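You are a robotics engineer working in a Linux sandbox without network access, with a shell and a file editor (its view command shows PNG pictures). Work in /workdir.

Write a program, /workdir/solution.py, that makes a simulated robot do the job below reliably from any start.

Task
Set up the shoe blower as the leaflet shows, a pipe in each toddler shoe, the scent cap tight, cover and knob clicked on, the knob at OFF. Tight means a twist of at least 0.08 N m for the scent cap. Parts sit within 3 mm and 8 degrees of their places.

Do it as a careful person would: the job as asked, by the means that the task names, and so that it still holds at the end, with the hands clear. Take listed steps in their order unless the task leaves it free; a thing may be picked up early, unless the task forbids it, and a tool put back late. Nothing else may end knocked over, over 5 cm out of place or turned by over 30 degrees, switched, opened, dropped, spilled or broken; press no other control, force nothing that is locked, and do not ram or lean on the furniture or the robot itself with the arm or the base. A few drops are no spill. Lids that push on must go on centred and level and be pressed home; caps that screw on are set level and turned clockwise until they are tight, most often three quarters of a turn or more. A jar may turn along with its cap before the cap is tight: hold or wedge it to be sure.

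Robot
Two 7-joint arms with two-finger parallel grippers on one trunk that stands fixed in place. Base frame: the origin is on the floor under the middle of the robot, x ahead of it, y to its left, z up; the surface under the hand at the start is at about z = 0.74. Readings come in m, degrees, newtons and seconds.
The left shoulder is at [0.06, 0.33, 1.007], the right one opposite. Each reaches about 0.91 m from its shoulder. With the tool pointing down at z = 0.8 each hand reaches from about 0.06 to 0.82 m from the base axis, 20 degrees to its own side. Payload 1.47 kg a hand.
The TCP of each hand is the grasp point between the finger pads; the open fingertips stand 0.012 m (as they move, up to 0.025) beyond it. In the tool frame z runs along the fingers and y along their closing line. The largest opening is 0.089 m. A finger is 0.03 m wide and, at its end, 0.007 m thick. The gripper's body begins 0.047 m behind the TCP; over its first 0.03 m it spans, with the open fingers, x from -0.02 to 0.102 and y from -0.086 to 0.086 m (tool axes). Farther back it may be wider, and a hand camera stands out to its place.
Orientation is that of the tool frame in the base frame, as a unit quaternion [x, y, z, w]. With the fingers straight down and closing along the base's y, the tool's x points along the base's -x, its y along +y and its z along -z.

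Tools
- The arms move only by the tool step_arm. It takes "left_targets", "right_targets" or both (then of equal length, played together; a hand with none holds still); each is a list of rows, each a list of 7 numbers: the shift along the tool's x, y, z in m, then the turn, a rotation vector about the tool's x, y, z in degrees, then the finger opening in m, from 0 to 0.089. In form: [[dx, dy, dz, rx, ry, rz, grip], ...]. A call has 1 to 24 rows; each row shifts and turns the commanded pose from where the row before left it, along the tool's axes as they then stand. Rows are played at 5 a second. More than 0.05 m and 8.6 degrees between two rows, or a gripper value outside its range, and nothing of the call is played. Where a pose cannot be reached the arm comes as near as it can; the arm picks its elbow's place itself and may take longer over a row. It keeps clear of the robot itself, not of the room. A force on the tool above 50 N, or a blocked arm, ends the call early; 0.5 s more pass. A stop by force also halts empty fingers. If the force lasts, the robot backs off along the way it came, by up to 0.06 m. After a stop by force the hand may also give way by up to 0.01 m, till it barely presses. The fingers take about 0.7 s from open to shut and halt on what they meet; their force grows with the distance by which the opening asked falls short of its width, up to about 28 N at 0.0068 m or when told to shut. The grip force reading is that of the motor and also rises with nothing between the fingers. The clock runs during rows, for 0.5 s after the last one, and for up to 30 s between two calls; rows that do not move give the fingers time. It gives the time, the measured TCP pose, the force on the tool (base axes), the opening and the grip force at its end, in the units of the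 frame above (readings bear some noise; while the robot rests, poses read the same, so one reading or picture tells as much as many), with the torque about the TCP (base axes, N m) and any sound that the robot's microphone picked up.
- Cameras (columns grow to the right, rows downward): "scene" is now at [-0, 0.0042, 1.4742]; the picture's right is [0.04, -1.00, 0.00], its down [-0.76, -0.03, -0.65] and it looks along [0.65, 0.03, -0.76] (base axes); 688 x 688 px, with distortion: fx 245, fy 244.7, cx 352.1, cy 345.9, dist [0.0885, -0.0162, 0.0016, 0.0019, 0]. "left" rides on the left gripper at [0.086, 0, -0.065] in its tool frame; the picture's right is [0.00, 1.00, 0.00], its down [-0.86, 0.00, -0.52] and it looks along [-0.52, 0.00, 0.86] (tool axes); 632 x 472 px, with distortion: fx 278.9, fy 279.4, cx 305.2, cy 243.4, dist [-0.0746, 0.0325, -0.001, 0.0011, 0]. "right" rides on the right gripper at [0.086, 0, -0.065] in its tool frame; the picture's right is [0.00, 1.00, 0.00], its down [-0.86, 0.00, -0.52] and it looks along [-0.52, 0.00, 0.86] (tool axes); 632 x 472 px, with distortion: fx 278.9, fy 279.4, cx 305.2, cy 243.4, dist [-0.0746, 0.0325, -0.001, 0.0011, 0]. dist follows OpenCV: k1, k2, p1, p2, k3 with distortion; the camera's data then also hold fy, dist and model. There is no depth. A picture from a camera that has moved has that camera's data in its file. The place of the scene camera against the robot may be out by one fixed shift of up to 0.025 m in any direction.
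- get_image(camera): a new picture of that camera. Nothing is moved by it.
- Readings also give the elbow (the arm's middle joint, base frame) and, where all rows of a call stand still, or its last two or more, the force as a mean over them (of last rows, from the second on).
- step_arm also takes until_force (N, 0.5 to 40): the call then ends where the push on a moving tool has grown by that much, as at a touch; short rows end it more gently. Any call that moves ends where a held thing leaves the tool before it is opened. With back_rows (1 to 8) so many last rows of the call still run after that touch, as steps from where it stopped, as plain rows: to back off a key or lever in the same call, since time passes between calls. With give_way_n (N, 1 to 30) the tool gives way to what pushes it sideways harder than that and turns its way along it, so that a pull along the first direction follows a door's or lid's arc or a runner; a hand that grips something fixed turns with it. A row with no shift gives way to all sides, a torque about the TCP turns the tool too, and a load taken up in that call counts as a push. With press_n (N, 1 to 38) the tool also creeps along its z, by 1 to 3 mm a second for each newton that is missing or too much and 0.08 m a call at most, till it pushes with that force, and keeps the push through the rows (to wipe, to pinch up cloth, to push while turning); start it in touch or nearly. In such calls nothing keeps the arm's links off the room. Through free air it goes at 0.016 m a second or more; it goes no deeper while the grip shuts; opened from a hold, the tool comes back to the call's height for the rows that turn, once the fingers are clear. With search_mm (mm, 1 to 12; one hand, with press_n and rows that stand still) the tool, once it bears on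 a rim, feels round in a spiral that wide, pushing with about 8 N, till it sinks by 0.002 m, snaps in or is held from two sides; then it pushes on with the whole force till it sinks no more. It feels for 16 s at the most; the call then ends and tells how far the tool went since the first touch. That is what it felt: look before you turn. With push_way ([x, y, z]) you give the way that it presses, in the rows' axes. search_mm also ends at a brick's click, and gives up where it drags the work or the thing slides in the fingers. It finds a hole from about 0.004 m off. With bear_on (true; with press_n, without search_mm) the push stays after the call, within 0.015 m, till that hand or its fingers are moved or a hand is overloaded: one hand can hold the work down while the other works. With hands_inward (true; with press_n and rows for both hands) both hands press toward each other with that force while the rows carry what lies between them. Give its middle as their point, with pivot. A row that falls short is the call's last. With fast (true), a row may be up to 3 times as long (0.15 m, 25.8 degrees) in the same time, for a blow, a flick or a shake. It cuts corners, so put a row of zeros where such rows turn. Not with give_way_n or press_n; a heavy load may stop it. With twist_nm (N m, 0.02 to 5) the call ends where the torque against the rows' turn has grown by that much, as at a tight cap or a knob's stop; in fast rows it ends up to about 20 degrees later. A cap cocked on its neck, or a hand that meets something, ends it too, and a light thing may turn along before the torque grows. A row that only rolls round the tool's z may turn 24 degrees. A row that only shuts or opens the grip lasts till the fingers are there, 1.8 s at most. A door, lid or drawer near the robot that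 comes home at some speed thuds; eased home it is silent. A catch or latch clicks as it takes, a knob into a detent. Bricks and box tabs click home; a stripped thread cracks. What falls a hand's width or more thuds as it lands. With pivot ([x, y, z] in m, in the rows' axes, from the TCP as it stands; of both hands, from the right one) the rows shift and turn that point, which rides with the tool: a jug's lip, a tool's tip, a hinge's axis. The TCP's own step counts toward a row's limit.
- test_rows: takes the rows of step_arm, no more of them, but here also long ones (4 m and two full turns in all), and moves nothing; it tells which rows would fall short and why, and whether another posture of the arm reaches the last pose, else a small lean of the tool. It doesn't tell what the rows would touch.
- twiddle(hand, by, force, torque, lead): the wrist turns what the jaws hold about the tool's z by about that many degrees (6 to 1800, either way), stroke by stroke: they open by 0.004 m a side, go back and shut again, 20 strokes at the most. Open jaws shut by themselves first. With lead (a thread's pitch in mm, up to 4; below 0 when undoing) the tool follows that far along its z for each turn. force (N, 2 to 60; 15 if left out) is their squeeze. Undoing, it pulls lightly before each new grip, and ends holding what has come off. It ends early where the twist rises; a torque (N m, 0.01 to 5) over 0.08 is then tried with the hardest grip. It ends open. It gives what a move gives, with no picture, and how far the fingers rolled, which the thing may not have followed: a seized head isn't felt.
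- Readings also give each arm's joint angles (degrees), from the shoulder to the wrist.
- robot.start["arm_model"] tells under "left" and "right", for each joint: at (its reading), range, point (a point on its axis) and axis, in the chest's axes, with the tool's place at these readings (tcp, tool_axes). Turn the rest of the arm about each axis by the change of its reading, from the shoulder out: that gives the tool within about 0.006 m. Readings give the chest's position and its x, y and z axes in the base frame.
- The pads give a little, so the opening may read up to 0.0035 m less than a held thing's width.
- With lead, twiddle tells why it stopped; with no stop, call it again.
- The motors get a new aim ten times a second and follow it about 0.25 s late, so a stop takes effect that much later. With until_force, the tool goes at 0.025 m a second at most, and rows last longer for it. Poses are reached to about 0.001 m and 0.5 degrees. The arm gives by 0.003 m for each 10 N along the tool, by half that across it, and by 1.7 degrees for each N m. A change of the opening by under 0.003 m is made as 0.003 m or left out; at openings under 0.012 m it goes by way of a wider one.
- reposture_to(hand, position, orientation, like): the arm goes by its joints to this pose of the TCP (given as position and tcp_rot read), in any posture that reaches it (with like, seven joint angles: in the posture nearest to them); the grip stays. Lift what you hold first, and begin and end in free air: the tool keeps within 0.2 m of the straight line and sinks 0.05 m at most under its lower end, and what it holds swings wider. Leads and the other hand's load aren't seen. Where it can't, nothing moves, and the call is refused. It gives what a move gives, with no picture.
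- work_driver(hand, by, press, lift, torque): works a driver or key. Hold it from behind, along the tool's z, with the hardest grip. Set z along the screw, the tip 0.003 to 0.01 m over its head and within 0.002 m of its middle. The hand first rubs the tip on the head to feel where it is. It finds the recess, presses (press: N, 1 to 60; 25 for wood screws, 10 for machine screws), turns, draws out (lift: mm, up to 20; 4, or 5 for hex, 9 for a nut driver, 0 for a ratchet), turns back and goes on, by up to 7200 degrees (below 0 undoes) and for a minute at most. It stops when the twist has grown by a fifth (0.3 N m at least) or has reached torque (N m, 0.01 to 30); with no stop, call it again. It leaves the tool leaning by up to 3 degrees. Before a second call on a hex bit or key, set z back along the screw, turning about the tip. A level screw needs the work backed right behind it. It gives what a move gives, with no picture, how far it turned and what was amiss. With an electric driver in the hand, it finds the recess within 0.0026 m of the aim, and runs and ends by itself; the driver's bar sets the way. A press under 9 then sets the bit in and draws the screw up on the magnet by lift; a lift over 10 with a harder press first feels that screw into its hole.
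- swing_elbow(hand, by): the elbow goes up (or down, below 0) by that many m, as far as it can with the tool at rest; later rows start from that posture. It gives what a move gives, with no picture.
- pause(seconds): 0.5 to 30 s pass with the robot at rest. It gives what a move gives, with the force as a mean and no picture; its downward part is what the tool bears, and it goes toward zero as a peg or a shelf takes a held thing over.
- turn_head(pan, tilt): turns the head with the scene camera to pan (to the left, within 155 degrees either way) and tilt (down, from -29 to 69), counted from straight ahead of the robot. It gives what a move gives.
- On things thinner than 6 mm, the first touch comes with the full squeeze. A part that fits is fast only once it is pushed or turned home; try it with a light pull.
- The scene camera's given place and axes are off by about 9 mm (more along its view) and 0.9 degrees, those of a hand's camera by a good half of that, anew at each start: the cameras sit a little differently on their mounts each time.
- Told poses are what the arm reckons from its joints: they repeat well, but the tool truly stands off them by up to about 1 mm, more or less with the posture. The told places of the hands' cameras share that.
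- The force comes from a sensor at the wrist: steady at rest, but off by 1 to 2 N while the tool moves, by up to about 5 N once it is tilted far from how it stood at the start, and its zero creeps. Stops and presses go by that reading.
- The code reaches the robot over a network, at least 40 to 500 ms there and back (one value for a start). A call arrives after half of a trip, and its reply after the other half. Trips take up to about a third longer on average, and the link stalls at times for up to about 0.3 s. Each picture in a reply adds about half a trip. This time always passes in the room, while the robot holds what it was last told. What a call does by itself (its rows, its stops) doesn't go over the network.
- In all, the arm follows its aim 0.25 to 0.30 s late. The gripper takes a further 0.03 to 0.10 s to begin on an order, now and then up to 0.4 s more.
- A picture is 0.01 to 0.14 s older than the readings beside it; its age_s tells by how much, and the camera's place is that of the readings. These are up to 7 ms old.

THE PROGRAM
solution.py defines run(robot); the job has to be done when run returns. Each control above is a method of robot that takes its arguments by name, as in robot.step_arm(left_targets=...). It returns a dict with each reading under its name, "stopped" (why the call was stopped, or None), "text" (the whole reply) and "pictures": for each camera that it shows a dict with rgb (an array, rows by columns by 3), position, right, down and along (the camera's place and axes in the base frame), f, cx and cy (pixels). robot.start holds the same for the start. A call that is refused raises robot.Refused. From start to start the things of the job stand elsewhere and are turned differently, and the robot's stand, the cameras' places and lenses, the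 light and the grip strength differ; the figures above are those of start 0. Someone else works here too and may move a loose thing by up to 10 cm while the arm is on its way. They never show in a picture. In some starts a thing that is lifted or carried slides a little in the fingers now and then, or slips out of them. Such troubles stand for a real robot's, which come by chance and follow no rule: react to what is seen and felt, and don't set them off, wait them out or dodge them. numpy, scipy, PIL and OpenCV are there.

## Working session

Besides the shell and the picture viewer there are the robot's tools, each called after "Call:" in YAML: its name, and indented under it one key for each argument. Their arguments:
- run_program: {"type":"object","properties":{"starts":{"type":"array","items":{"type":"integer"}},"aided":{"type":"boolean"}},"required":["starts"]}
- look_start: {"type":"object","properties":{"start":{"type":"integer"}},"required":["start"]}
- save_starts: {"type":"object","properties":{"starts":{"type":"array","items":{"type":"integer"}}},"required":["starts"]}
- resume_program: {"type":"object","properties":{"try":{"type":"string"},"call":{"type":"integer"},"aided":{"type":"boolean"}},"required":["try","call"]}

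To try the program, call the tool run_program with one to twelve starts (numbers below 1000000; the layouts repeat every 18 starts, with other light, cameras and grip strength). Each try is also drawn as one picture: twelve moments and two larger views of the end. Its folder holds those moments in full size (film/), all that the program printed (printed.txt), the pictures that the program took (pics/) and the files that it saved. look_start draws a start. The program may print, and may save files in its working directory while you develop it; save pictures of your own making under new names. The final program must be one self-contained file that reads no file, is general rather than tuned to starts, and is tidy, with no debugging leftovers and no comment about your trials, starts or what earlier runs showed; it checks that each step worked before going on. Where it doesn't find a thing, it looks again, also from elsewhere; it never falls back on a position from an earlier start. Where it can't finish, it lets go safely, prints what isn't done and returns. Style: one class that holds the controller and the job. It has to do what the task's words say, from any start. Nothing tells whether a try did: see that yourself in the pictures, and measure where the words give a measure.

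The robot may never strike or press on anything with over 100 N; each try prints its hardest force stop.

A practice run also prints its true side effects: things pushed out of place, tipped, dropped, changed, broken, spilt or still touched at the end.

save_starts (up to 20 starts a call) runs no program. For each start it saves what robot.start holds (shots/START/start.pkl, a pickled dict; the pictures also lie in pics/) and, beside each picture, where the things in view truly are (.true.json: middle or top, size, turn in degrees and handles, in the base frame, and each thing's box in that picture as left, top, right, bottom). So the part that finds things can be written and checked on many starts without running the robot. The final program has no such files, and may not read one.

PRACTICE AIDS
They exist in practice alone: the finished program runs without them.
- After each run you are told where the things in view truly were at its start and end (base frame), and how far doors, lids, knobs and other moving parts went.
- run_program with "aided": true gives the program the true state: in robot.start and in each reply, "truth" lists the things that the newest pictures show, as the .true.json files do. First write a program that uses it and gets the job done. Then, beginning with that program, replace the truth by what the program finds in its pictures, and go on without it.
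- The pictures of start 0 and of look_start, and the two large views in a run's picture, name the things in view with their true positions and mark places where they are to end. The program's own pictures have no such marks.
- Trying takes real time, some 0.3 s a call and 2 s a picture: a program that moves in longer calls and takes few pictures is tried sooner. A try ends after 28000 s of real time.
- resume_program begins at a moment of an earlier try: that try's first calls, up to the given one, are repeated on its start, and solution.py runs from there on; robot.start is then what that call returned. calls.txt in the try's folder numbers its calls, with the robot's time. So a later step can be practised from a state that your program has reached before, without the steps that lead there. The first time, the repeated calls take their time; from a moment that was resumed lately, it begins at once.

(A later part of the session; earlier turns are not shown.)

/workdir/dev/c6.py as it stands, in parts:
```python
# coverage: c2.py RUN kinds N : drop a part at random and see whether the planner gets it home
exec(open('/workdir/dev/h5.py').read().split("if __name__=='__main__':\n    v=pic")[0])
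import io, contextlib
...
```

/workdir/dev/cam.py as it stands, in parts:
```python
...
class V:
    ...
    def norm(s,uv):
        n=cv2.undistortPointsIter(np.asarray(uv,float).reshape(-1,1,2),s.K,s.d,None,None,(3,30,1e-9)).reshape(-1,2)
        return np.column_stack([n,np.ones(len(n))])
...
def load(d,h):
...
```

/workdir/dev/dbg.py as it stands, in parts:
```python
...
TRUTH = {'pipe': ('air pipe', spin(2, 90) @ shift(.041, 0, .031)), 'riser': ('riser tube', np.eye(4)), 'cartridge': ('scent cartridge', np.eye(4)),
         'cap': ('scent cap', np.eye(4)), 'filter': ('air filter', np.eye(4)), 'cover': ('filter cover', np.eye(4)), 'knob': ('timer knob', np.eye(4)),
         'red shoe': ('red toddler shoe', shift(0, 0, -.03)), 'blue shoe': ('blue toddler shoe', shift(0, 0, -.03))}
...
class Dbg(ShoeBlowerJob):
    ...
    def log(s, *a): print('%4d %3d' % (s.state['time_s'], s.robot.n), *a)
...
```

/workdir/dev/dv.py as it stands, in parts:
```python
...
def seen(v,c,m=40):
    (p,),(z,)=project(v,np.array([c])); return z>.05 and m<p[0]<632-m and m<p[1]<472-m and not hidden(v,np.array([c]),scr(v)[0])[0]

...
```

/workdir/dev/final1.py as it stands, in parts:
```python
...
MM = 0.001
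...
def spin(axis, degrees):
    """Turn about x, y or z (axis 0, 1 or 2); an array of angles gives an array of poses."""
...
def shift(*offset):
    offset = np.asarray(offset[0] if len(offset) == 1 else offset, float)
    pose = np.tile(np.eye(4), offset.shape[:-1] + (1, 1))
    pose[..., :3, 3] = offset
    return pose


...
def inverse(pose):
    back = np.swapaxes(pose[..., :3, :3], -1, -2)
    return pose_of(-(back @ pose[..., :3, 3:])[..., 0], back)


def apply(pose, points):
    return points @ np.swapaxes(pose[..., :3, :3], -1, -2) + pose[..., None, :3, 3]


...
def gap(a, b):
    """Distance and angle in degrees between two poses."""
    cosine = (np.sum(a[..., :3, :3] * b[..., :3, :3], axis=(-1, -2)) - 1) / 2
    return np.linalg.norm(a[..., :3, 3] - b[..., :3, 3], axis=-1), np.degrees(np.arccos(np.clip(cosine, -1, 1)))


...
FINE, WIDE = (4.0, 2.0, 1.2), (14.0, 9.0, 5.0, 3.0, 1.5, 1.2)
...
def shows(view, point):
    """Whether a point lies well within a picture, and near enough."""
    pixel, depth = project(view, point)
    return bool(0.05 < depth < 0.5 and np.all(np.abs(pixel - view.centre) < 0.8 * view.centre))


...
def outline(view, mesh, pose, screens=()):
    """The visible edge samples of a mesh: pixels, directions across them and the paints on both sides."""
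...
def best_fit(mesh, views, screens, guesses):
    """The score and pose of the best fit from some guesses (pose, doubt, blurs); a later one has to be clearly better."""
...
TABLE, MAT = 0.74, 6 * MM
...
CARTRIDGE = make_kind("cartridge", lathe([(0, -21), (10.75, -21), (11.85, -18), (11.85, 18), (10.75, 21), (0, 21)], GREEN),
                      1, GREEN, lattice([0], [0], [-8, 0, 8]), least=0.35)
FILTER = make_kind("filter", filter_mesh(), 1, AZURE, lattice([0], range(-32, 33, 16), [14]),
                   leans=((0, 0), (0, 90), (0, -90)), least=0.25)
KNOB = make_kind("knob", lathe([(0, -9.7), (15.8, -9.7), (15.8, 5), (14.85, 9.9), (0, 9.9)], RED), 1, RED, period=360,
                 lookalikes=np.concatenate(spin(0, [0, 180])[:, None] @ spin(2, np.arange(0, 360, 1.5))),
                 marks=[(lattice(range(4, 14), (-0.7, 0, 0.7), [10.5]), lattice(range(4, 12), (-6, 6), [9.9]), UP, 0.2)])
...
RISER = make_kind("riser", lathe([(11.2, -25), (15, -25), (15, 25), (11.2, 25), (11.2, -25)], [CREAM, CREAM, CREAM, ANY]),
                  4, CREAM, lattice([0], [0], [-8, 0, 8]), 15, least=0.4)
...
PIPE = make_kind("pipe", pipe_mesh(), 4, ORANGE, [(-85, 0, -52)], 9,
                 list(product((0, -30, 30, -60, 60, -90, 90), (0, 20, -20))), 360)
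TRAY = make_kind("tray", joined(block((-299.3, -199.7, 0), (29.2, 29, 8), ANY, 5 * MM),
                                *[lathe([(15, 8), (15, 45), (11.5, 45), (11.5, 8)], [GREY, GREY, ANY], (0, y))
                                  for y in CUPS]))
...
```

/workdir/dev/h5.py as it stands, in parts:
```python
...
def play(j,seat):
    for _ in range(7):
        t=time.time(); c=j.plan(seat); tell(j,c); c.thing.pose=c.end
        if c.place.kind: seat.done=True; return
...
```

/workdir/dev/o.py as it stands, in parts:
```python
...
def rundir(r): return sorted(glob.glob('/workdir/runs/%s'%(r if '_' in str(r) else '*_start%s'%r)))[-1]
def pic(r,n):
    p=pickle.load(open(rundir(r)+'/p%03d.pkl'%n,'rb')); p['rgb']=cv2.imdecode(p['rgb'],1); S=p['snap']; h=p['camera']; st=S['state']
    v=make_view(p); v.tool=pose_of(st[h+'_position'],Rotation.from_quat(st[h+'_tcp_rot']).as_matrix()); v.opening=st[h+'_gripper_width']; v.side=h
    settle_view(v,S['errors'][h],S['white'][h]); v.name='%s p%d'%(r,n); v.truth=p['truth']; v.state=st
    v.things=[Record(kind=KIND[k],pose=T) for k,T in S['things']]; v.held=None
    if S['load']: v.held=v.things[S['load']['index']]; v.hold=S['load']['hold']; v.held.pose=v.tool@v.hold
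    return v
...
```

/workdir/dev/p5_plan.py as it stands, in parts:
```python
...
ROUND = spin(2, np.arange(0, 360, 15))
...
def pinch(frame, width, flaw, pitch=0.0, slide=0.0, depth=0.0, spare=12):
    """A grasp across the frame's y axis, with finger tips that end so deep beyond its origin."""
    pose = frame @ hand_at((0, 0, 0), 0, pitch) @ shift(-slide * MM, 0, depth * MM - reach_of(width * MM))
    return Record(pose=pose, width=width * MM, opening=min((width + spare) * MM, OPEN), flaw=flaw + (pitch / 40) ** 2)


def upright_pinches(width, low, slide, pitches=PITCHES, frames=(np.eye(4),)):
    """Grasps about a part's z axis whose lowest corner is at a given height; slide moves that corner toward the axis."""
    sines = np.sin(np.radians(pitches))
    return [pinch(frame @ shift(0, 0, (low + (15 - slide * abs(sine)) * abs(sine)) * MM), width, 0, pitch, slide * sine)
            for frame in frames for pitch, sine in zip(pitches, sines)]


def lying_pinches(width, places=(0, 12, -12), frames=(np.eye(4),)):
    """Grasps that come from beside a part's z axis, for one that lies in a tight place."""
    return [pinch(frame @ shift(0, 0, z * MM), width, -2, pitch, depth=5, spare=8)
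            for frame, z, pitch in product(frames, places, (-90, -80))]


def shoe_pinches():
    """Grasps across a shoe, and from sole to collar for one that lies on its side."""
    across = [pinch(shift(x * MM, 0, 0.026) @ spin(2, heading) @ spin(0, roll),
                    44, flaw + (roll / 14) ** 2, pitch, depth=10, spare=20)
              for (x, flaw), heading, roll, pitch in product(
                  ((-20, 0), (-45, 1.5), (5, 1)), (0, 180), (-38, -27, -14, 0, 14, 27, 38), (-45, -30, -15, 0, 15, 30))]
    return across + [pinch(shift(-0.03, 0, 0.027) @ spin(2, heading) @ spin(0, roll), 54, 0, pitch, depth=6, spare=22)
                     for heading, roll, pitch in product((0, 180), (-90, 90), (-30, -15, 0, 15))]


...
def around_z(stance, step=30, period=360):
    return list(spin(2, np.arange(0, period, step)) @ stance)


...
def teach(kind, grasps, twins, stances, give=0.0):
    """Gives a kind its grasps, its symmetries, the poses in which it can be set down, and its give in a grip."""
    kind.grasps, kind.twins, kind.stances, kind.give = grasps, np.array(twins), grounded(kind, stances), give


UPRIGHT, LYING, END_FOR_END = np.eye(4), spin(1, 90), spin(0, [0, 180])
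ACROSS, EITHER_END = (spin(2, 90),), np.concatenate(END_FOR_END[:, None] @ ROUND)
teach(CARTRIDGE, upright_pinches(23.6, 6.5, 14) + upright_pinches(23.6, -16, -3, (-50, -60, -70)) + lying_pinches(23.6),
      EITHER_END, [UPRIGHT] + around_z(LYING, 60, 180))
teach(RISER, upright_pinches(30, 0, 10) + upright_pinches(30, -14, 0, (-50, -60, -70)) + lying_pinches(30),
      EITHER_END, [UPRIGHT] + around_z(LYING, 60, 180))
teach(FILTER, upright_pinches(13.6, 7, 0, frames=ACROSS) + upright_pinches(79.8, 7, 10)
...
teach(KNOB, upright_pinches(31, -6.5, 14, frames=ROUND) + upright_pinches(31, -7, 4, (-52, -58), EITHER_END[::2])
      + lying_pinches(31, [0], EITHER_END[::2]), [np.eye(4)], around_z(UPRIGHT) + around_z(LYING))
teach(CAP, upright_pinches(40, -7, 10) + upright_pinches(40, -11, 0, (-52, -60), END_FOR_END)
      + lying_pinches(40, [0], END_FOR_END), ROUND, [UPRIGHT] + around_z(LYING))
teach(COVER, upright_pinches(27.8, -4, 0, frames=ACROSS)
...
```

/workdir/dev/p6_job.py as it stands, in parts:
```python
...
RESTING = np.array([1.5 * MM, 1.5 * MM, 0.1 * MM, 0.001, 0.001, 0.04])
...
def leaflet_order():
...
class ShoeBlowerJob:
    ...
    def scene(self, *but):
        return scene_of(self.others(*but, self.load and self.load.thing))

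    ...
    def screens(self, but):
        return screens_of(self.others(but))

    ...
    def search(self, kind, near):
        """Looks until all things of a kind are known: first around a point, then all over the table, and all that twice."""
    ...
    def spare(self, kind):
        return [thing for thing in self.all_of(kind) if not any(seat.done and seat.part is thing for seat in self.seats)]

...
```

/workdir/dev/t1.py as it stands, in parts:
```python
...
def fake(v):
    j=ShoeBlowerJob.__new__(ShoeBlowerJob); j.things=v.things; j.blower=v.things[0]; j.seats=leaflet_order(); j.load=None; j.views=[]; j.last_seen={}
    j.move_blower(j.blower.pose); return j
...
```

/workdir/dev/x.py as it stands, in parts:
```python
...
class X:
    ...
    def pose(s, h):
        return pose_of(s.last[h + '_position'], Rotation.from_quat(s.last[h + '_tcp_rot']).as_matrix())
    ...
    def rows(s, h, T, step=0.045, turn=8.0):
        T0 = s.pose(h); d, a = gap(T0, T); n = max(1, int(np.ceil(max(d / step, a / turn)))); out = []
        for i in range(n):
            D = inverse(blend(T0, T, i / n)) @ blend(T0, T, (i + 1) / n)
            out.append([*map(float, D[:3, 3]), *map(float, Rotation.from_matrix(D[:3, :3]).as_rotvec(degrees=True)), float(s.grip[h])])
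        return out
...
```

```bash
cd /workdir && cat dev/t1.py; sed -n '/^def outline/,/^def colour/p;/^def fit/,/^$/p;/^def settle_view/,/^$/p' dev/p3_vision.py | cut -c1-150; grep -n "^LOOSE\|^SLID\|^FINE\|^WIDE\|^HELD\|FINE, WIDE" dev/p3_vision.py; nproc; ls runs/021_start76 | wc -l
```

```text
# offline examine on saved pictures: t1.py RUN
exec(open('/workdir/dev/o.py').read().split("if __name__")[0])
import re
def fake(v):
    j=ShoeBlowerJob.__new__(ShoeBlowerJob); j.things=v.things; j.blower=v.things[0]; j.seats=leaflet_order(); j.load=None; j.views=[]; j.last_seen={}
    j.move_blower(j.blower.pose); return j
if __name__=='__main__':
  for r in sys.argv[1:]:
    L=open(rundir(r)+'/log.txt').read().split('\n')
    for a,b in zip(L,L[1:]):
        m=re.search(r'fit exam p(\d+)',a); k=re.search(r'HOME ([a-z ]+) ',b)
        if not m or not k: continue
        n=int(m[1]); vs=[pic(r,n-1),pic(r,n)]; v=vs[1]; j=fake(v); kind=KIND[k[1].strip()]
        pairs=[(gap(s.pose,t.pose)[0],i,ii) for i,s in enumerate(j.seats) if s.kind is kind for ii,t in enumerate(j.things) if t.kind is kind and shows(v,t.pose[:3,3])]
        if kind.count>1: pairs=[(np.linalg.norm(project(v,j.things[ii].pose[:3,3])[0]-v.centre)+1e3*d,i,ii) for d,i,ii in pairs]
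        _,i,ii=min(pairs); seat,part=j.seats[i],j.things[ii]; b0=j.blower.pose
        try: j.examine(part,seat,vs); e=''
        except RuntimeError as x: e=str(x)
        d=Record(robot=Record(truth=v.truth)); mf=j.misfit(seat,part)
        print(r,n,kind.name,'%.2f g%d'%tuple(LAST),'mis %.1f %.1f %.1f'%(mf[0]*1e3,mf[1]*1e3,mf[2]),Dbg.err(d,kind,part.pose),'B',V((j.blower.pose-b0)[:3,3]*1e3) if j.blower.pose is not b0 else '',e)
def settle_view(view, errors, white):
    """Completes a view with its camera's true place, its tones and the gripper's shape in it."""
    correct(view, errors)
    view.white = np.float32(white)
    view.tone = tones(view.rgb / view.white)
    blocks = [apply(view.tool, BOX * (high - low + 2) * MM + (low - 1) * MM) for low, high in hand_blocks(view.opening)]
    view.hand, clear = np.concatenate(blocks), view.valid.astype(np.uint8)
    for corners in blocks:
        pixels, depth = project(view, corners.reshape(-1, 3))
        if np.sum(depth > 5 * MM) > 3:
            cv2.fillConvexPoly(clear, cv2.convexHull(np.clip(pixels[depth > 5 * MM], -3000, 3000).astype(np.int32)), 0)
    view.clear = clear > 0
    return view

def outline(view, mesh, pose, screens=()):
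    """The visible edge samples of a mesh: pixels, directions across them and the paints on both sides."""
    eye = apply(inverse(pose), view.pose[None, :3, 3])
    facing = np.einsum("nsj,nj->ns", mesh.sides, eye - mesh.points) > 0
    index = np.flatnonzero((facing[:, 0] != facing[:, 1]) | (facing[:, 0] & mesh.sharp))
    points = apply(pose, mesh.points[index])
    pixels, depth = project(view, points)
    keep = lookup(view.valid, pixels) & (depth > 0.03)
    keep[keep] = ~hidden(view, points[keep], np.concatenate([apply(pose, mesh.triangles), view.hand, *screens]))
    index, points, pixels = index[keep], points[keep], pixels[keep]
    along = (project(view, points + 1e-4 * mesh.tangents[index] @ pose[:3, :3].T)[0] - pixels) / 1e-4
    return Record(index=index, points=points, pixels=pixels, across=unit(along) @ [[0, -1], [1, 0]],
                  coats=np.where(facing[index], mesh.coats[index], ANY),
                  weight=np.minimum(np.linalg.norm(along, axis=1) * mesh.length[index], 6.0))


def colour_steps(view, line, reach):
def fit(mesh, pose, views, screens, doubt, blurs=(4.0, 2.0, 1.0), axes=np.eye(3)):
    """Moves a mesh until its edges lie on the pictures' edges.

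6:LOOSE = np.repeat([8 * MM, 0.2], 3)
7:SLID = np.array([12 * MM, 12 * MM, 0.1 * MM, 0.001, 0.001, 0.25])
8:HELD = np.array([0.8 * MM, 0.8 * MM, 0.8 * MM, 0.01, 0.015, 0.02])
11:FINE, WIDE = (4.0, 2.0, 1.2), (14.0, 9.0, 5.0, 3.0, 1.5, 1.2)
2
154
```

```bash
cd /workdir && cat dev/o.py | head -40; cat > dev/n1.py <<'EOF'
# neighbour check statistics on aided runs: n1.py RUN...
exec(open('/workdir/dev/t1.py').read().split("if __name__=='__main__':\n  for")[0])
rng=np.random.default_rng(0); rows=[]
for r in sys.argv[1:]:
    L=open(rundir(r)+'/log.txt').read().split('\n'); ns=[int(m[1]) for l in L for m in [re.search(r'fit pick p(\d+)',l)] if m]
    for n in [n for n in ns if n-1 not in ns]:
        v=pic(r,n); j=fake(v); tip=apply(v.tool,np.array([[0,0,.08]]))[0]
        for t in j.things[1:]:
            if t.kind is TRAY or any(s.kind is t.kind and gap(s.pose,t.pose)[0]<.012 for s in j.seats): continue
            c=apply(t.pose,t.kind.hull).mean(0); d=t.kind.tree.query(apply(inverse(t.pose),tip[None])[0])[0]
            if not shows(v,c) or d>.2: continue
            name,T=TRUTH[t.kind.name]; cc=apply(t.pose,inverse(T)[None,:3,3])[0]; K=[np.linalg.norm(cc-k['centre']) for k in v.truth if k['name']==name]
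            off=min(K) if K else -1
            for fakeit in (0,1):
                P=t.pose
                if fakeit:
                    a=rng.random()*6.283; P=shift(.05*np.cos(a),.05*np.sin(a),0)@P
                    if j.scene(t).tree.query(apply(P,t.kind.mesh.skin[::5]))[0].min()<.001 and t.kind is not PIPE or not shows(v,apply(P,t.kind.hull).mean(0)): continue
                t0=time.time(); sc=j.screens(t); seen=outline(v,t.kind.mesh,P,sc).weight.sum(); full=outline(Record(**{**vars(v),'hand':v.hand[:0]}),t.kind.mesh,P).weight.sum()
                s=best_fit(t.kind.mesh,[v],sc,[(P,RESTING,FINE)])[0]
                rows.append((r,n,t.kind.name,fakeit,off,d,seen,full,s/t.kind.least,time.time()-t0))
pickle.dump(rows,open('/workdir/dev/n1_%s.pkl'%sys.argv[1],'wb'))
EOF
cd dev; (timeout 560 python3 n1.py 021_start76 021_start77 021_start78 020_start55 020_start56 020_start57 > n1a.txt 2>&1 &  timeout 560 python3 n1.py 021_start80 021_start84 021_start88 020_start63 020_start64 020_start71 > n1b.txt 2>&1; wait); tail -3 n1a.txt n1b.txt; ls n1_*
```

```text
import pickle, glob, os, time, sys
exec(''.join(open('/workdir/dev/'+f).read() for f in ['p0_head.py','p1_kin.py','p2_mesh.py','p3_vision.py','p4_things.py','p5_plan.py','p6_job.py','dbg.py']))
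from PIL import Image, ImageDraw
_s=open('/workdir/dev/dv.py').read(); exec(_s[_s.index('def overlay'):_s.index('def shapefit')])
def rundir(r): return sorted(glob.glob('/workdir/runs/%s'%(r if '_' in str(r) else '*_start%s'%r)))[-1]
def pic(r,n):
    p=pickle.load(open(rundir(r)+'/p%03d.pkl'%n,'rb')); p['rgb']=cv2.imdecode(p['rgb'],1); S=p['snap']; h=p['camera']; st=S['state']
    v=make_view(p); v.tool=pose_of(st[h+'_position'],Rotation.from_quat(st[h+'_tcp_rot']).as_matrix()); v.opening=st[h+'_gripper_width']; v.side=h
    settle_view(v,S['errors'][h],S['white'][h]); v.name='%s p%d'%(r,n); v.truth=p['truth']; v.state=st
    v.things=[Record(kind=KIND[k],pose=T) for k,T in S['things']]; v.held=None
    if S['load']: v.held=v.things[S['load']['index']]; v.hold=S['load']['hold']; v.held.pose=v.tool@v.hold
    return v
def others(v,t): return screens_of([k for k in v.things if k is not t])
def nearest(v,kind=None):
    c=apply(v.tool,np.array([[0,0,.04]]))[0]; return min([t for t in v.things if t.kind not in (BLOWER,TRAY) and kind in (None,t.kind.name)],key=lambda t:np.linalg.norm(t.pose[:3,3]-c))
def show(items,size=330,cols=4,gain=1.3):
    ims=[]
    for r,n,*k in items:
        v=pic(r,n); t=v.held or nearest(v,*k); ims.append(overlay(v,[(t.kind.mesh,t.pose)],size=size,pad=30,gain=gain,screens=others(v,t)))
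    row(ims,cols=cols)
def full(items,cols=2,marks=True):
    ims=[]
    for r,n in items:
        v=pic(r,n); im=np.clip(v.rgb,0,255).astype(np.uint8).copy()
        for t in v.things*marks:
            for p in outline(v,t.kind.mesh,t.pose,others(v,t)).pixels: cv2.circle(im,(int(p[0]*16),int(p[1]*16)),8,(255,0,255),-1,cv2.LINE_AA,4)
        im=Image.fromarray(im[::-1,::-1]); ImageDraw.Draw(im).text((2,2),v.name,fill=(255,255,0)); ims.append(im)
    row(ims,cols=cols)
if __name__=='__main__' and len(sys.argv)>2 and sys.argv[0].endswith('o.py'):
    (full if sys.argv[1]=='f' else show)([(a.split(':')[0],int(a.split(':')[1]),*a.split(':')[2:]) for a in sys.argv[2:]])
n1_021_start76.pkl
n1_021_start80.pkltail: option used in invalid context -- 3
```

```bash
cd /workdir/dev && cat n1a.txt n1b.txt | tail -5; python3 - <<'EOF'
import pickle,numpy as np
R=pickle.load(open('n1_021_start76.pkl','rb'))+pickle.load(open('n1_021_start80.pkl','rb'))
print(len(R),'time',np.mean([r[9] for r in R]))
for k in sorted({r[2] for r in R}):
    for f in (0,1):
        X=[r for r in R if r[2]==k and r[3]==f and (f or 0<=r[4]<.005) and r[6]>0.6*r[7] and r[6]>100]
        if X: print('%-10s'%k,'there' if not f else 'gone ',len(X),np.percentile([r[8] for r in X],[0,2,10,50,75,90,100]).round(2))
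print([(r[0][-2:],r[1],r[2],round(r[4],3),int(r[6]),int(r[7]),round(r[8],2)) for r in R if not r[3] and r[6]>0.6*r[7] and r[6]>100 and (r[8]<.7 or not 0<=r[4]<.005)])
EOF
```

```text
1477 time 0.04129055923275957
blue shoe  there 48 [0.91 1.04 1.36 1.7  1.78 1.93 2.28]
blue shoe  gone  44 [0.02 0.04 0.08 0.15 0.21 0.3  0.35]
cap        there 43 [0.84 1.04 1.14 1.48 1.63 1.75 1.82]
cap        gone  34 [0.   0.   0.01 0.01 0.02 0.04 0.3 ]
cartridge  there 16 [1.23 1.25 1.3  1.39 1.66 1.73 1.77]
cartridge  gone  25 [0.   0.01 0.01 0.01 0.02 0.03 0.15]
cover      there 40 [0.74 0.95 1.07 1.49 1.64 1.81 1.9 ]
cover      gone  39 [0.   0.   0.   0.1  0.21 0.31 0.64]
filter     there 25 [0.95 1.04 1.14 1.6  2.2  2.78 2.92]
filter     gone  18 [0.01 0.01 0.01 0.05 0.1  0.19 0.32]
knob       gone  30 [0.   0.   0.   0.01 0.01 0.02 0.06]
pipe       there 234 [1.   1.38 1.49 1.78 1.96 2.04 2.16]
pipe       gone  167 [0.03 0.04 0.08 0.23 0.35 0.46 0.79]
red shoe   there 33 [1.09 1.22 1.61 1.98 2.14 2.2  2.27]
red shoe   gone  30 [0.07 0.07 0.08 0.14 0.22 0.28 0.36]
riser      there 225 [0.74 1.01 1.24 1.67 1.84 1.91 2.11]
riser      gone  142 [0.   0.   0.02 0.06 0.11 0.19 0.69]
[('76', 9, 'knob', -1, 193, 193, np.float64(1.28)), ('76', 16, 'knob', -1, 243, 243, np.float64(1.55)), ('76', 25, 'knob', -1, 270, 270, np.float64(1.45)), ('77', 9, 'knob', -1, 260, 260, np.float64(0.96)), ('77', 16, 'knob', -1, 362, 362, np.float64(1.42)), ('77', 23, 'knob', -1, 257, 257, np.float64(1.36)), ('78', 9, 'knob', -1, 233, 233, np.float64(1.62)), ('78', 14, 'knob', -1, 256, 256, np.float64(1.38)), ('78', 28, 'knob', -1, 275, 275, np.float64(1.48)), ('55', 9, 'knob', -1, 272, 272, np.float64(1.47)), ('55', 40, 'cartridge', np.float64(0.009), 222, 222, np.float64(0.74)), ('55', 59, 'cartridge', np.float64(0.02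), 233, 233, np.float64(0.1)), ('55', 76, 'cartridge', np.float64(0.008), 183, 225, np.float64(0.87)), ('55', 96, 'cartridge', np.float64(0.014), 229, 229, np.float64(0.47)), ('55', 117, 'cartridge', np.float64(0.013), 223, 223, np.float64(0.58)), ('55', 137, 'cartridge', np.float64(0.014), 145, 221, np.float64(0.66)), ('55', 158, 'cartridge', np.float64(0.012), 223, 223, np.float64(0.49)), ('55', 174, 'cartridge', np.float64(0.016), 216, 216, np.float64(0.9)), ('55', 187, 'cartridge', np.float64(0.021), 224, 224, np.float64(0.93)), ('55', 201, 'cartridge', np.float64(0.021), 220, 220, np.float64(0.56)), ('55', 213, 'knob', -1, 161, 181, np.float64(1.38)), ('55', 227, 'knob', -1, 245, 245, np.float64(1.97)), ('55', 236, 'cap', np.float64(0.054), 307, 307, np.float64(0.01)), ('56', 9, 'knob', -1, 266, 266, np.float64(1.5)), ('56', 16, 'knob', -1, 165, 187, np.float64(1.45)), ('56', 30, 'knob', -1, 257, 257, np.float64(1.99)), ('57', 9, 'knob', -1, 124, 146, np.float64(1.18)), ('57', 23, 'knob', -1, 240, 240, np.float64(1.4)), ('57', 30, 'knob', -1, 269, 269, np.float64(1.34)), ('80', 9, 'knob', -1, 274, 274, np.float64(0.79)), ('80', 16, 'knob', -1, 403, 403, np.float64(1.44)), ('80', 30, 'knob', -1, 304, 304, np.float64(0.85)), ('80', 98, 'blue shoe', np.float64(0.005), 881, 881, np.float64(0.88)), ('80', 105, 'blue shoe', np.float64(0.005), 966, 966, np.float64(1.19)), ('84', 9, 'knob', -1, 258, 258, np.float64(0.96)), ('84', 16, 'knob', -1, 281, 281, np.float64(1.52)), ('84', 32, 'knob', -1, 257, 257, np.float64(1.9)), ('84', 58, 'riser', np.float64(0.063), 387, 387, np.float64(0.05)), ('88', 9, 'knob', -1, 266, 266, np.float64(1.17)), ('88', 16, 'knob', -1, 114, 176, np.float64(1.55)), ('88', 32, 'knob', -1, 245, 245, np.float64(1.79)), ('63', 16, 'knob', -1, 160, 182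, np.float64(1.56)), ('63', 30, 'knob', -1, 249, 249, np.float64(2.02)), ('64', 9, 'knob', -1, 152, 152, np.float64(1.26)), ('64', 23, 'knob', -1, 244, 244, np.float64(1.71)), ('64', 32, 'knob', -1, 278, 278, np.float64(1.41)), ('64', 43, 'knob', -1, 235, 235, np.float64(1.51)), ('64', 51, 'knob', -1, 233, 233, np.float64(0.89)), ('64', 59, 'knob', -1, 252, 252, np.float64(0.93)), ('64', 67, 'knob', -1, 235, 235, np.float64(1.8)), ('64', 74, 'knob', -1, 274, 274, np.float64(1.55)), ('64', 82, 'knob', -1, 307, 307, np.float64(1.0)), ('64', 152, 'blue shoe', np.float64(0.087), 1002, 1002, np.float64(0.02)), ('64', 209, 'pipe', np.float64(0.02), 704, 818, np.float64(0.46)), ('64', 209, 'pipe', np.float64(0.025), 571, 797, np.float64(0.32)), ('64', 216, 'pipe', np.float64(0.018), 483, 531, np.float64(0.41)), ('64', 216, 'pipe', np.float64(0.044), 540, 540, np.float64(0.55)), ('64', 223, 'pipe', np.float64(0.018), 535, 789, np.float64(0.25)), ('64', 230, 'pipe', np.float64(0.075), 538, 569, np.float64(0.22)), ('71', 9, 'knob', -1, 251, 251, np.float64(1.51)), ('71', 16, 'knob', -1, 158, 180, np.float64(1.29)), ('71', 30, 'knob', -1, 242, 242, np.float64(1.94))]
```

```bash
cd /workdir && grep -n "PLAN\|cartridge:\|filter:\|FOUND\|SEARCH\|SLIP\|put\|HOME\|!" runs/020_start55/log.txt | head -60 | cut -c1-170; cat dev/sm.sh; sed -n '/^def sunk_into/,/^$/p' dev/p3_vision.py
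```

```text
3:  46  26 PLAN cartridge R 4.6 w23 (-156.0 -392.8 29.0) l20>175 h175 -> seat (62.0 -20.0 66.3) l20>14 h14 cpu0
12: 134  76     ! step {'until_force': 2.5} the force on the tool changed by as much as w 
13: 153  86   put (0.5 -3.7 10.9) 0.6
15: 164  93   NOTHOME cartridge 6.1 18.0 25.8
16: 164  93   NOTHOME cartridge 6.1 18.0 25.8
17: 164  93 PLAN cartridge R 4.6 w23 (60.3 -25.8 84.3) l30>31 h149 -> seat (62.0 -20.0 66.3) l19>14 h-165 cpu1
23: 210 134     ! step {'until_force': 2.5} the force on the tool changed by as much as w 
24: 238 149   put (-6.3 -3.8 -9.2) 1.0
26:cartridge: it isn't where it was
27: 248 156   SEARCH cartridge (55.2 -23.3 57.1)
28: 363 208   FOUND (61.6 -12.4 76.0) t111 0.36 T(0.6 7.6 5.0) t68/4 p39
29: 363 208   NOTHOME cartridge 7.6 9.7 68.1
30: 363 208 PLAN cartridge R 6.1 w23 (61.6 -12.4 76.0) l39>68 h90 -> seat (62.0 -20.0 66.3) l30>14 h-165 cpu1
32:cartridge: it isn't where it was
33: 376 215   SEARCH cartridge (61.3 -13.6 76.0)
34: 508 274   FOUND (68.4 -37.7 76.7) t109 0.43 T(7.3 -17.7 5.7) t70/4 p58
35: 508 274   NOTHOME cartridge 18.8 10.4 70.3
36: 508 274 PLAN cartridge R 16.8 w23 (68.4 -37.7 76.7) l42>69 h97 -> station (-300.0 -68.0 11.9) l19>-180 h-180 cpu1
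38:cartridge: it isn't where it was
39: 520 282   SEARCH cartridge (58.9 -46.0 76.7)
40: 628 335   FOUND (65.2 -17.7 77.9) t117 0.36 T(4.2 2.4 6.9) t62/4 p75
41: 628 335   NOTHOME cartridge 4.0 11.6 62.4
42: 628 335 PLAN cartridge L 5.2 w23 (65.2 -17.7 77.9) l42>34 h29 -> seat (62.0 -20.0 66.3) l19>-45 h134 cpu1
44:cartridge: it isn't where it was
45: 640 343   SEARCH cartridge (65.3 -17.4 77.9)
46: 801 408   FOUND (70.6 -14.2 79.1) t111 0.39 T(9.6 5.8 8.1) t68/4 p95
47: 801 408   NOTHOME cartridge 10.4 12.8 68.4
48: 801 408 PLAN cartridge L 6.1 w23 (70.6 -14.2 79.1) l38>36 h-149 -> seat (62.0 -20.0 66.3) l30>-45 h-45 cpu1
50:cartridge: it isn't where it was
51: 809 413   SEARCH cartridge (70.5 -14.1 79.1)
52: 957 480   FOUND (62.9 -26.8 81.6) t109 0.35 T(1.8 -6.8 10.6) t70/4 p116
53: 957 480   NOTHOME cartridge 6.9 15.3 70.2
54: 957 480 PLAN cartridge L 5.5 w23 (62.9 -26.8 81.6) l50>-74 h92 -> seat (62.0 -20.0 66.3) l20>14 h14 cpu1
56:cartridge: it isn't where it was
57: 963 483   SEARCH cartridge (62.6 -27.0 81.6)
58:1110 546   FOUND (71.4 -12.5 75.7) t90 0.41 T(10.4 7.5 4.7) t90/4 p136
59:1110 546   NOTHOME cartridge 12.0 9.4 90.2
60:1110 546 PLAN cartridge L 11.6 w23 (71.4 -12.5 75.7) l50>37 h37 -> seat (62.0 -20.0 66.3) l40>-15 h164 cpu1
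62:cartridge: it isn't where it was
63:1120 550   SEARCH cartridge (78.2 -8.1 75.7)
64:1273 617   FOUND (62.3 -25.7 81.9) t111 0.39 T(1.2 -5.6 10.9) t69/4 p157
65:1273 617   NOTHOME cartridge 5.7 15.6 68.6
66:1273 617 PLAN cartridge L 6.5 w23 (62.3 -25.7 81.9) l48>-77 h97 -> seat (62.0 -20.0 66.3) l20>14 h14 cpu1
68:cartridge: it isn't where it was
69:1284 623   SEARCH cartridge (62.8 -27.0 81.9)
70:1402 672   FOUND (71.8 -15.3 81.9) t100 0.40 T(10.7 4.7 10.9) t79/4 p173
71:1402 672   NOTHOME cartridge 10.9 15.6 79.1
72:1402 672 PLAN cartridge L 8.4 w23 (71.8 -15.3 81.9) l50>41 h16 -> seat (62.0 -20.0 66.3) l30>-45 h134 cpu1
74:cartridge: it has moved
75:1416 680   SEARCH cartridge (63.2 -19.4 81.9)
76:1514 719   FOUND (61.3 -22.6 92.0) t8 0.36 T(0.3 -2.6 21.0) t8/4 p186
77:1514 719   NOTHOME cartridge 2.7 25.7 8.1
78:1514 719 PLAN cartridge L 6.0 w23 (61.3 -22.6 92.0) l12>-22 h144 -> seat (62.0 -20.0 66.3) l19>-45 h134 cpu1
81:cartridge: it isn't where it was
82:1532 731   SEARCH cartridge (63.6 -23.0 92.0)
83:1631 770   FOUND (60.0 -22.4 92.0) t0 0.35 T(-1.0 -2.4 21.0) t0/4 p200
84:1631 770   NOTHOME cartridge 3.1 25.7 0.0
85:1631 770 PLAN cartridge L 4.9 w23 (60.0 -22.4 92.0) l10>-6 h-6 -> seat (62.0 -20.0 66.3) l10>0 h0 cpu1
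87:cartridge: it isn't where it was
88:1645 777   SEARCH cartridge (60.2 -20.1 92.0)
#!/bin/bash
# sm.sh RUNPREFIX : only the remarkable lines of each log
for d in /workdir/runs/$1*; do echo "== $(basename $d)"; grep -E "NOTHOME|SEARCH|FOUND|^[A-Za-z]|BLOWER|PUSH|SPIRAL|REFUSED|END|thud|crack|limit|station|Error|File" $d/log.txt | sed 's/  */ /g; s/^ //' | cut -c1-${2:-125}; done
def sunk_into(kind, pose, thing):
    """The share of a part's top and sides that would lie in another thing."""
    points = apply(inverse(thing.pose) @ pose, kind.mesh.skin[kind.mesh.normals @ pose[2, :3] > -0.5][::6])
    distance, nearest = thing.kind.tree.query(points)
    depth = np.sum((thing.kind.mesh.skin[nearest] - points) * thing.kind.mesh.normals[nearest], 1)
    return np.mean((depth > -1.5 * MM) & (distance < np.maximum(4 * MM, 1.5 * depth)))
```

```bash
cd /workdir/dev && python3 - <<'EOF'
import re
p=open('p5_plan.py').read()
p=p.replace('''def shoe_pinches():''','''def endwise_pinches(length, frames=(np.eye(4),)):
    """Grasps from end to end, for a round part that has rolled against something."""
    return [pinch(frame @ spin(0, 90), length, 2, slide=slide, depth=6) for frame, slide in product(frames, (-6, 6))]


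def shoe_pinches():''')
p=p.replace('''teach(CARTRIDGE, upright_pinches(23.6, 6.5, 14) + upright_pinches(23.6, -16, -3, (-50, -60, -70)) + lying_pinches(23.6),
      EITHER_END,''','''teach(CARTRIDGE, upright_pinches(23.6, 6.5, 14) + upright_pinches(23.6, -16, -3, (-50, -60, -70))
      + lying_pinches(23.6) + endwise_pinches(42), EITHER_END,''')
p=p.replace('''teach(RISER, upright_pinches(30, 0, 10) + upright_pinches(30, -14, 0, (-50, -60, -70)) + lying_pinches(30),
      EITHER_END,''','''teach(RISER, upright_pinches(30, 0, 10) + upright_pinches(30, -14, 0, (-50, -60, -70))
      + lying_pinches(30) + endwise_pinches(50), EITHER_END,''')
p=p.replace('''      + lying_pinches(31, [0], EITHER_END[::2]), [np.eye(4)], around_z(UPRIGHT) + around_z(LYING))''','''      + lying_pinches(31, [0], EITHER_END[::2]) + endwise_pinches(19.6, EITHER_END[::2]),
      [np.eye(4)], around_z(UPRIGHT) + around_z(LYING))''')
p=p.replace('''      + lying_pinches(40, [0], END_FOR_END), ROUND,''','''      + lying_pinches(40, [0], END_FOR_END) + endwise_pinches(30, END_FOR_END), ROUND,''')
open('p5_plan.py','w').write(p)
EOF
diff ../dev_bak9/p5_plan.py p5_plan.py | grep -c '^>' ; sed -i 's/ or d>.2: continue/: continue/' n1.py
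cat > c3.py <<'EOF'
# coverage for parts that rest AGAINST something: c3.py RUN seats N [seed]
exec(open('/workdir/dev/h5.py').read().split("if __name__=='__main__':\n    v=pic")[0])
import io, contextlib
RESTS={'cartridge':[LYING],'filter':[LYING],'knob':[LYING,UPRIGHT,spin(0,180)],'cap':[LYING,UPRIGHT,spin(0,180)],'cover':list(spin(1,[0,90,180,270])),
       'riser':[LYING],'pipe':[spin(0,90),spin(0,-90)],'red shoe':[UPRIGHT,spin(0,95),spin(0,-95)],'blue shoe':[UPRIGHT,spin(0,95),spin(0,-95)]}
rng=np.random.default_rng(int(sys.argv[4]) if len(sys.argv)>4 else 0)
def floor_at(x,y): return 45*MM if -.028<x<.09 and abs(y)<.21 else 6*MM if -.212<x<-.028 and abs(y)<.212 else 8*MM if -.47<y<-.24 and -.205<x<.11 or .24<y<.47 and -.2<x<.175 else 0
for idx in eval(sys.argv[2]):
  for ri,R in enumerate(RESTS[leaflet_order()[idx].kind.name]):
    res=[]
    for trial in range(int(sys.argv[3])):
        j=fake(pic(sys.argv[1],11))
        for s in j.seats[:idx]:
            s.part=j.spare(s.kind)[0]; s.part.pose=s.pose@s.settling; s.done=True
        seat=j.seats[idx]; t=j.spare(seat.kind)[0]; seat.part=t; a=t.pose[:3,3].copy(); sc=j.scene(t); B=j.blower.pose
        def put(x,y,yaw,roll):
            P=B@shift(x,y,0)@spin(2,yaw)@R@spin(2,roll); P[2,3]+=TABLE+floor_at(x,y)-apply(P,t.kind.hull)[:,2].min(); return P
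        def room(P):
            pts=apply(P,t.kind.mesh.skin); return sc.tree.query(pts[pts[:,2]>pts[:,2].min()+.007])[0].min()
        for _ in range(500):
            p=a+rng.random()*(seat.pose[:3,3]-a)+rng.normal(size=3)*.06; x,y,_=apply(inverse(B),p[None])[0]
            yaw=rng.choice([0,90,180,270])+rng.normal()*3 if rng.random()<.6 else rng.random()*360; roll=rng.random()*360*(t.kind is KNOB)
            if x>.09 or room(put(x,y,yaw,roll))<5*MM: continue
            way=np.radians(yaw+rng.choice([90,-90,0,180] if R is not LYING or t.kind is FILTER else [90,-90])); h=floor_at(x,y); hit=False
            for k in range(150):
                nx,ny=x+.001*np.cos(way),y+.001*np.sin(way)
                if room(put(nx,ny,yaw,roll))<2.5*MM: hit=True; break
                if floor_at(nx,ny)!=h: break
                x,y=nx,ny
            if hit: break
        t.pose=put(x,y,yaw,roll); buf=io.StringIO()
        with contextlib.redirect_stdout(buf):
            try: play(j,seat)
            except RuntimeError as e: pass
        n=buf.getvalue().count('\n'); res.append('%s%d'%('' if seat.done else 'FAIL(%d,%d,y%d)'%(x*1e3,y*1e3,yaw%180),n))
    print(seat.kind.name,ri,*res,flush=True)
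EOF
(timeout 570 python3 c3.py 021_start88 '[0,5,8,3]' 10 > c3a.txt 2>&1 & timeout 570 python3 c3.py 021_start88 '[1,4,2]' 6 > c3b.txt 2>&1; wait); cat c3a.txt c3b.txt
```

```text
12
cartridge 0 2 3 3 3 3 2 3 3 3 2
riser 0 2 1 1 1 2 1 1 2 1 1
riser 0 4 5 1 1 2 1 1 4 1 1
cap 0 1 1 2 1 2 2 2 2 2 2
cap 1 1 1 1 1 1 1 1 1 2 1
cap 2 2 2 2 2 2 2 2 2 2 2
filter 0 2 2 2 3 3 FAIL(61,-82,y158)0
cover 0 1 FAIL(-46,93,y0)0 1 1 1 FAIL(-52,-158,y8)0
cover 1 FAIL(64,22,y93)0 2 2 2 2 2
cover 2 FAIL(-1,82,y90)0 FAIL(-15,-77,y62)0 FAIL(-46,-42,y178)0 3 FAIL(-48,-155,y175)0 2
cover 3 2 2 FAIL(-47,126,y178)0 2 2 FAIL(-46,-97,y179)0
knob 0 4 2 FAIL(89,-53,y117)0 2 1 FAIL(-2,-249,y134)7
knob 1 1 1 1 4 2 2
```

```bash
cd /workdir/dev && python3 - <<'EOF'
import pickle,glob,numpy as np
rows=[]
for d in sorted(glob.glob('/workdir/runs/019_*')+glob.glob('/workdir/runs/020_*')+glob.glob('/workdir/runs/021_*')):
    fs=sorted(glob.glob(d+'/p*.pkl'))[-6:]; seen={}
    for f in fs:
        T=pickle.load(open(f,'rb'))['truth'] or []
        for p in T:
            if p['name']=='air pipe' and p['centre'][2]>.815:
                r=[k for k in T if k['name']=='riser tube' and abs(k['centre'][1]-p['centre'][1])<.01]
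                if r: seen[round(p['centre'][1]*25)]=(d[-3:],r[0]['yaw'],r[0]['tilt'],p['yaw'],p['tilt'],p['foot_top_z'][0],p['foot_top_z'][1])
    rows+=seen.values()
print(len(rows)); from collections import Counter
print(Counter((r[2],r[4],r[5]) for r in rows))
for per in (22.5,30,36,45):
    ph=np.array([(r[1]-r[3])%per/per for r in rows]); z=np.array([r[5] for r in rows])*1000
    print(per,[ (round(z[(ph>=a)&(ph<a+.25)].mean(),1)) for a in (0,.25,.5,.75)])
print(sorted((r[5],r[4],r[1],r[3],r[0]) for r in rows)[-8:])
EOF
python3 - <<'EOF'
import pickle,glob
T=pickle.load(open(sorted(glob.glob('/workdir/runs/021_start88/p*.pkl'))[-1],'rb'))['truth']
for k in T[:4]: print(k)
EOF
```

```text
68
Counter({(4, 9, 0.775): 18, (4, 8, 0.777): 15, (4, 10, 0.775): 13, (4, 10, 0.774): 10, (4, 9, 0.776): 8, (4, 8, 0.776): 4})
22.5 [np.float64(775.4), np.float64(775.3), np.float64(775.2), np.float64(776.1)]
30 [np.float64(774.6), np.float64(776.3), np.float64(776.4), np.float64(774.8)]
36 [np.float64(775.0), np.float64(776.0), np.float64(775.5), np.float64(775.4)]
45 [np.float64(775.3), np.float64(775.8), np.float64(775.4), np.float64(775.4)]
[(0.777, 8, -75.0, -89.0, 't47'), (0.777, 8, -74.0, -90.0, 't56'), (0.777, 8, -73.0, -90.0, 't88'), (0.777, 8, -72.0, -89.0, 't50'), (0.777, 8, -42.0, -90.0, 't51'), (0.777, 8, 108.0, -91.0, 't50'), (0.777, 8, 135.0, -90.0, 't71'), (0.777, 8, 164.0, -89.0, 't55')]
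{'name': 'riser tube', 'centre': [0.661, 0.218, 0.811], 'size': [0.03, 0.03, 0.05], 'yaw': -121.0, 'tilt': 4, 'foot_top_z': [0.785, 0.838]}
{'name': 'air pipe', 'centre': [0.619, -0.081, 0.824], 'size': [0.028, 0.11, 0.082], 'yaw': -90.0, 'tilt': 9, 'foot_top_z': [0.775, 0.874]}
{'name': 'riser tube', 'centre': [0.661, -0.081, 0.811], 'size': [0.03, 0.03, 0.05], 'yaw': 95.0, 'tilt': 4, 'foot_top_z': [0.785, 0.837]}
{'name': 'air pipe', 'centre': [0.619, 0.014, 0.825], 'size': [0.028, 0.11, 0.082], 'yaw': -91.0, 'tilt': 8, 'foot_top_z': [0.776, 0.873]}
```

```bash
cd /workdir/dev; (timeout 570 python3 n1.py 021_start76 021_start77 021_start78 020_start56 020_start57 019_start49 019_start43 > n1a.txt 2>&1 &  timeout 570 python3 n1.py 021_start80 021_start84 021_start88 020_start63 020_start71 019_start47 019_start50 019_start51 > n1b.txt 2>&1; wait); cat n1a.txt n1b.txt | tail -5; python3 - <<'EOF'
import pickle,numpy as np
R=pickle.load(open('n1_021_start76.pkl','rb'))+pickle.load(open('n1_021_start80.pkl','rb'))
print(len(R))
for lo,hi in ((60,100),(100,150),(150,250),(250,9999)):
  for part in (0,1):
    X=[r[8] for r in R if not r[3] and (0<=r[4]<.005 or r[2]=='knob') and lo<=r[6]<hi and (r[6]<.6*r[7])==part]; Y=[r[8] for r in R if r[3] and lo<=r[6]<hi and (r[6]<.6*r[7])==part]
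    if X and Y: print(lo,'partly hidden' if part else 'open',len(X),np.percentile(X,[0,1,5,50]).round(2),'gone',len(Y),np.percentile(Y,[50,90,100]).round(2))
print([(r[0][-2:],r[1],r[2],round(float(r[4]),3),round(float(r[5]),2),int(r[6]),int(r[7]),round(float(r[8]),2)) for r in R if not r[3] and r[6]>100 and r[8]<.65])
EOF
```

```text
1823
60 open 2 [0.98 0.98 1.   1.22] gone 1 [0.01 0.01 0.01]
60 partly hidden 16 [0.16 0.2  0.37 0.91] gone 14 [0.11 0.42 0.46]
100 open 5 [0.84 0.85 0.86 1.1 ] gone 7 [0.01 0.04 0.05]
100 partly hidden 17 [0.32 0.39 0.68 1.21] gone 19 [0.28 0.54 0.81]
150 open 64 [0.93 0.99 1.06 1.36] gone 54 [0.01 0.1  0.64]
150 partly hidden 46 [0.66 0.67 0.8  1.4 ] gone 46 [0.16 0.54 1.23]
250 open 797 [0.74 0.94 1.15 1.71] gone 589 [0.11 0.34 1.59]
250 partly hidden 25 [0.59 0.68 0.99 1.51] gone 38 [0.16 0.53 0.93]
[('49', 75, 'pipe', 0.002, 0.19, 284, 518, 0.59), ('43', 57, 'pipe', 0.008, 0.22, 268, 585, 0.13), ('84', 39, 'cover', 0.002, 0.08, 117, 379, 0.32), ('84', 58, 'riser', 0.063, 0.01, 387, 387, 0.05)]
```

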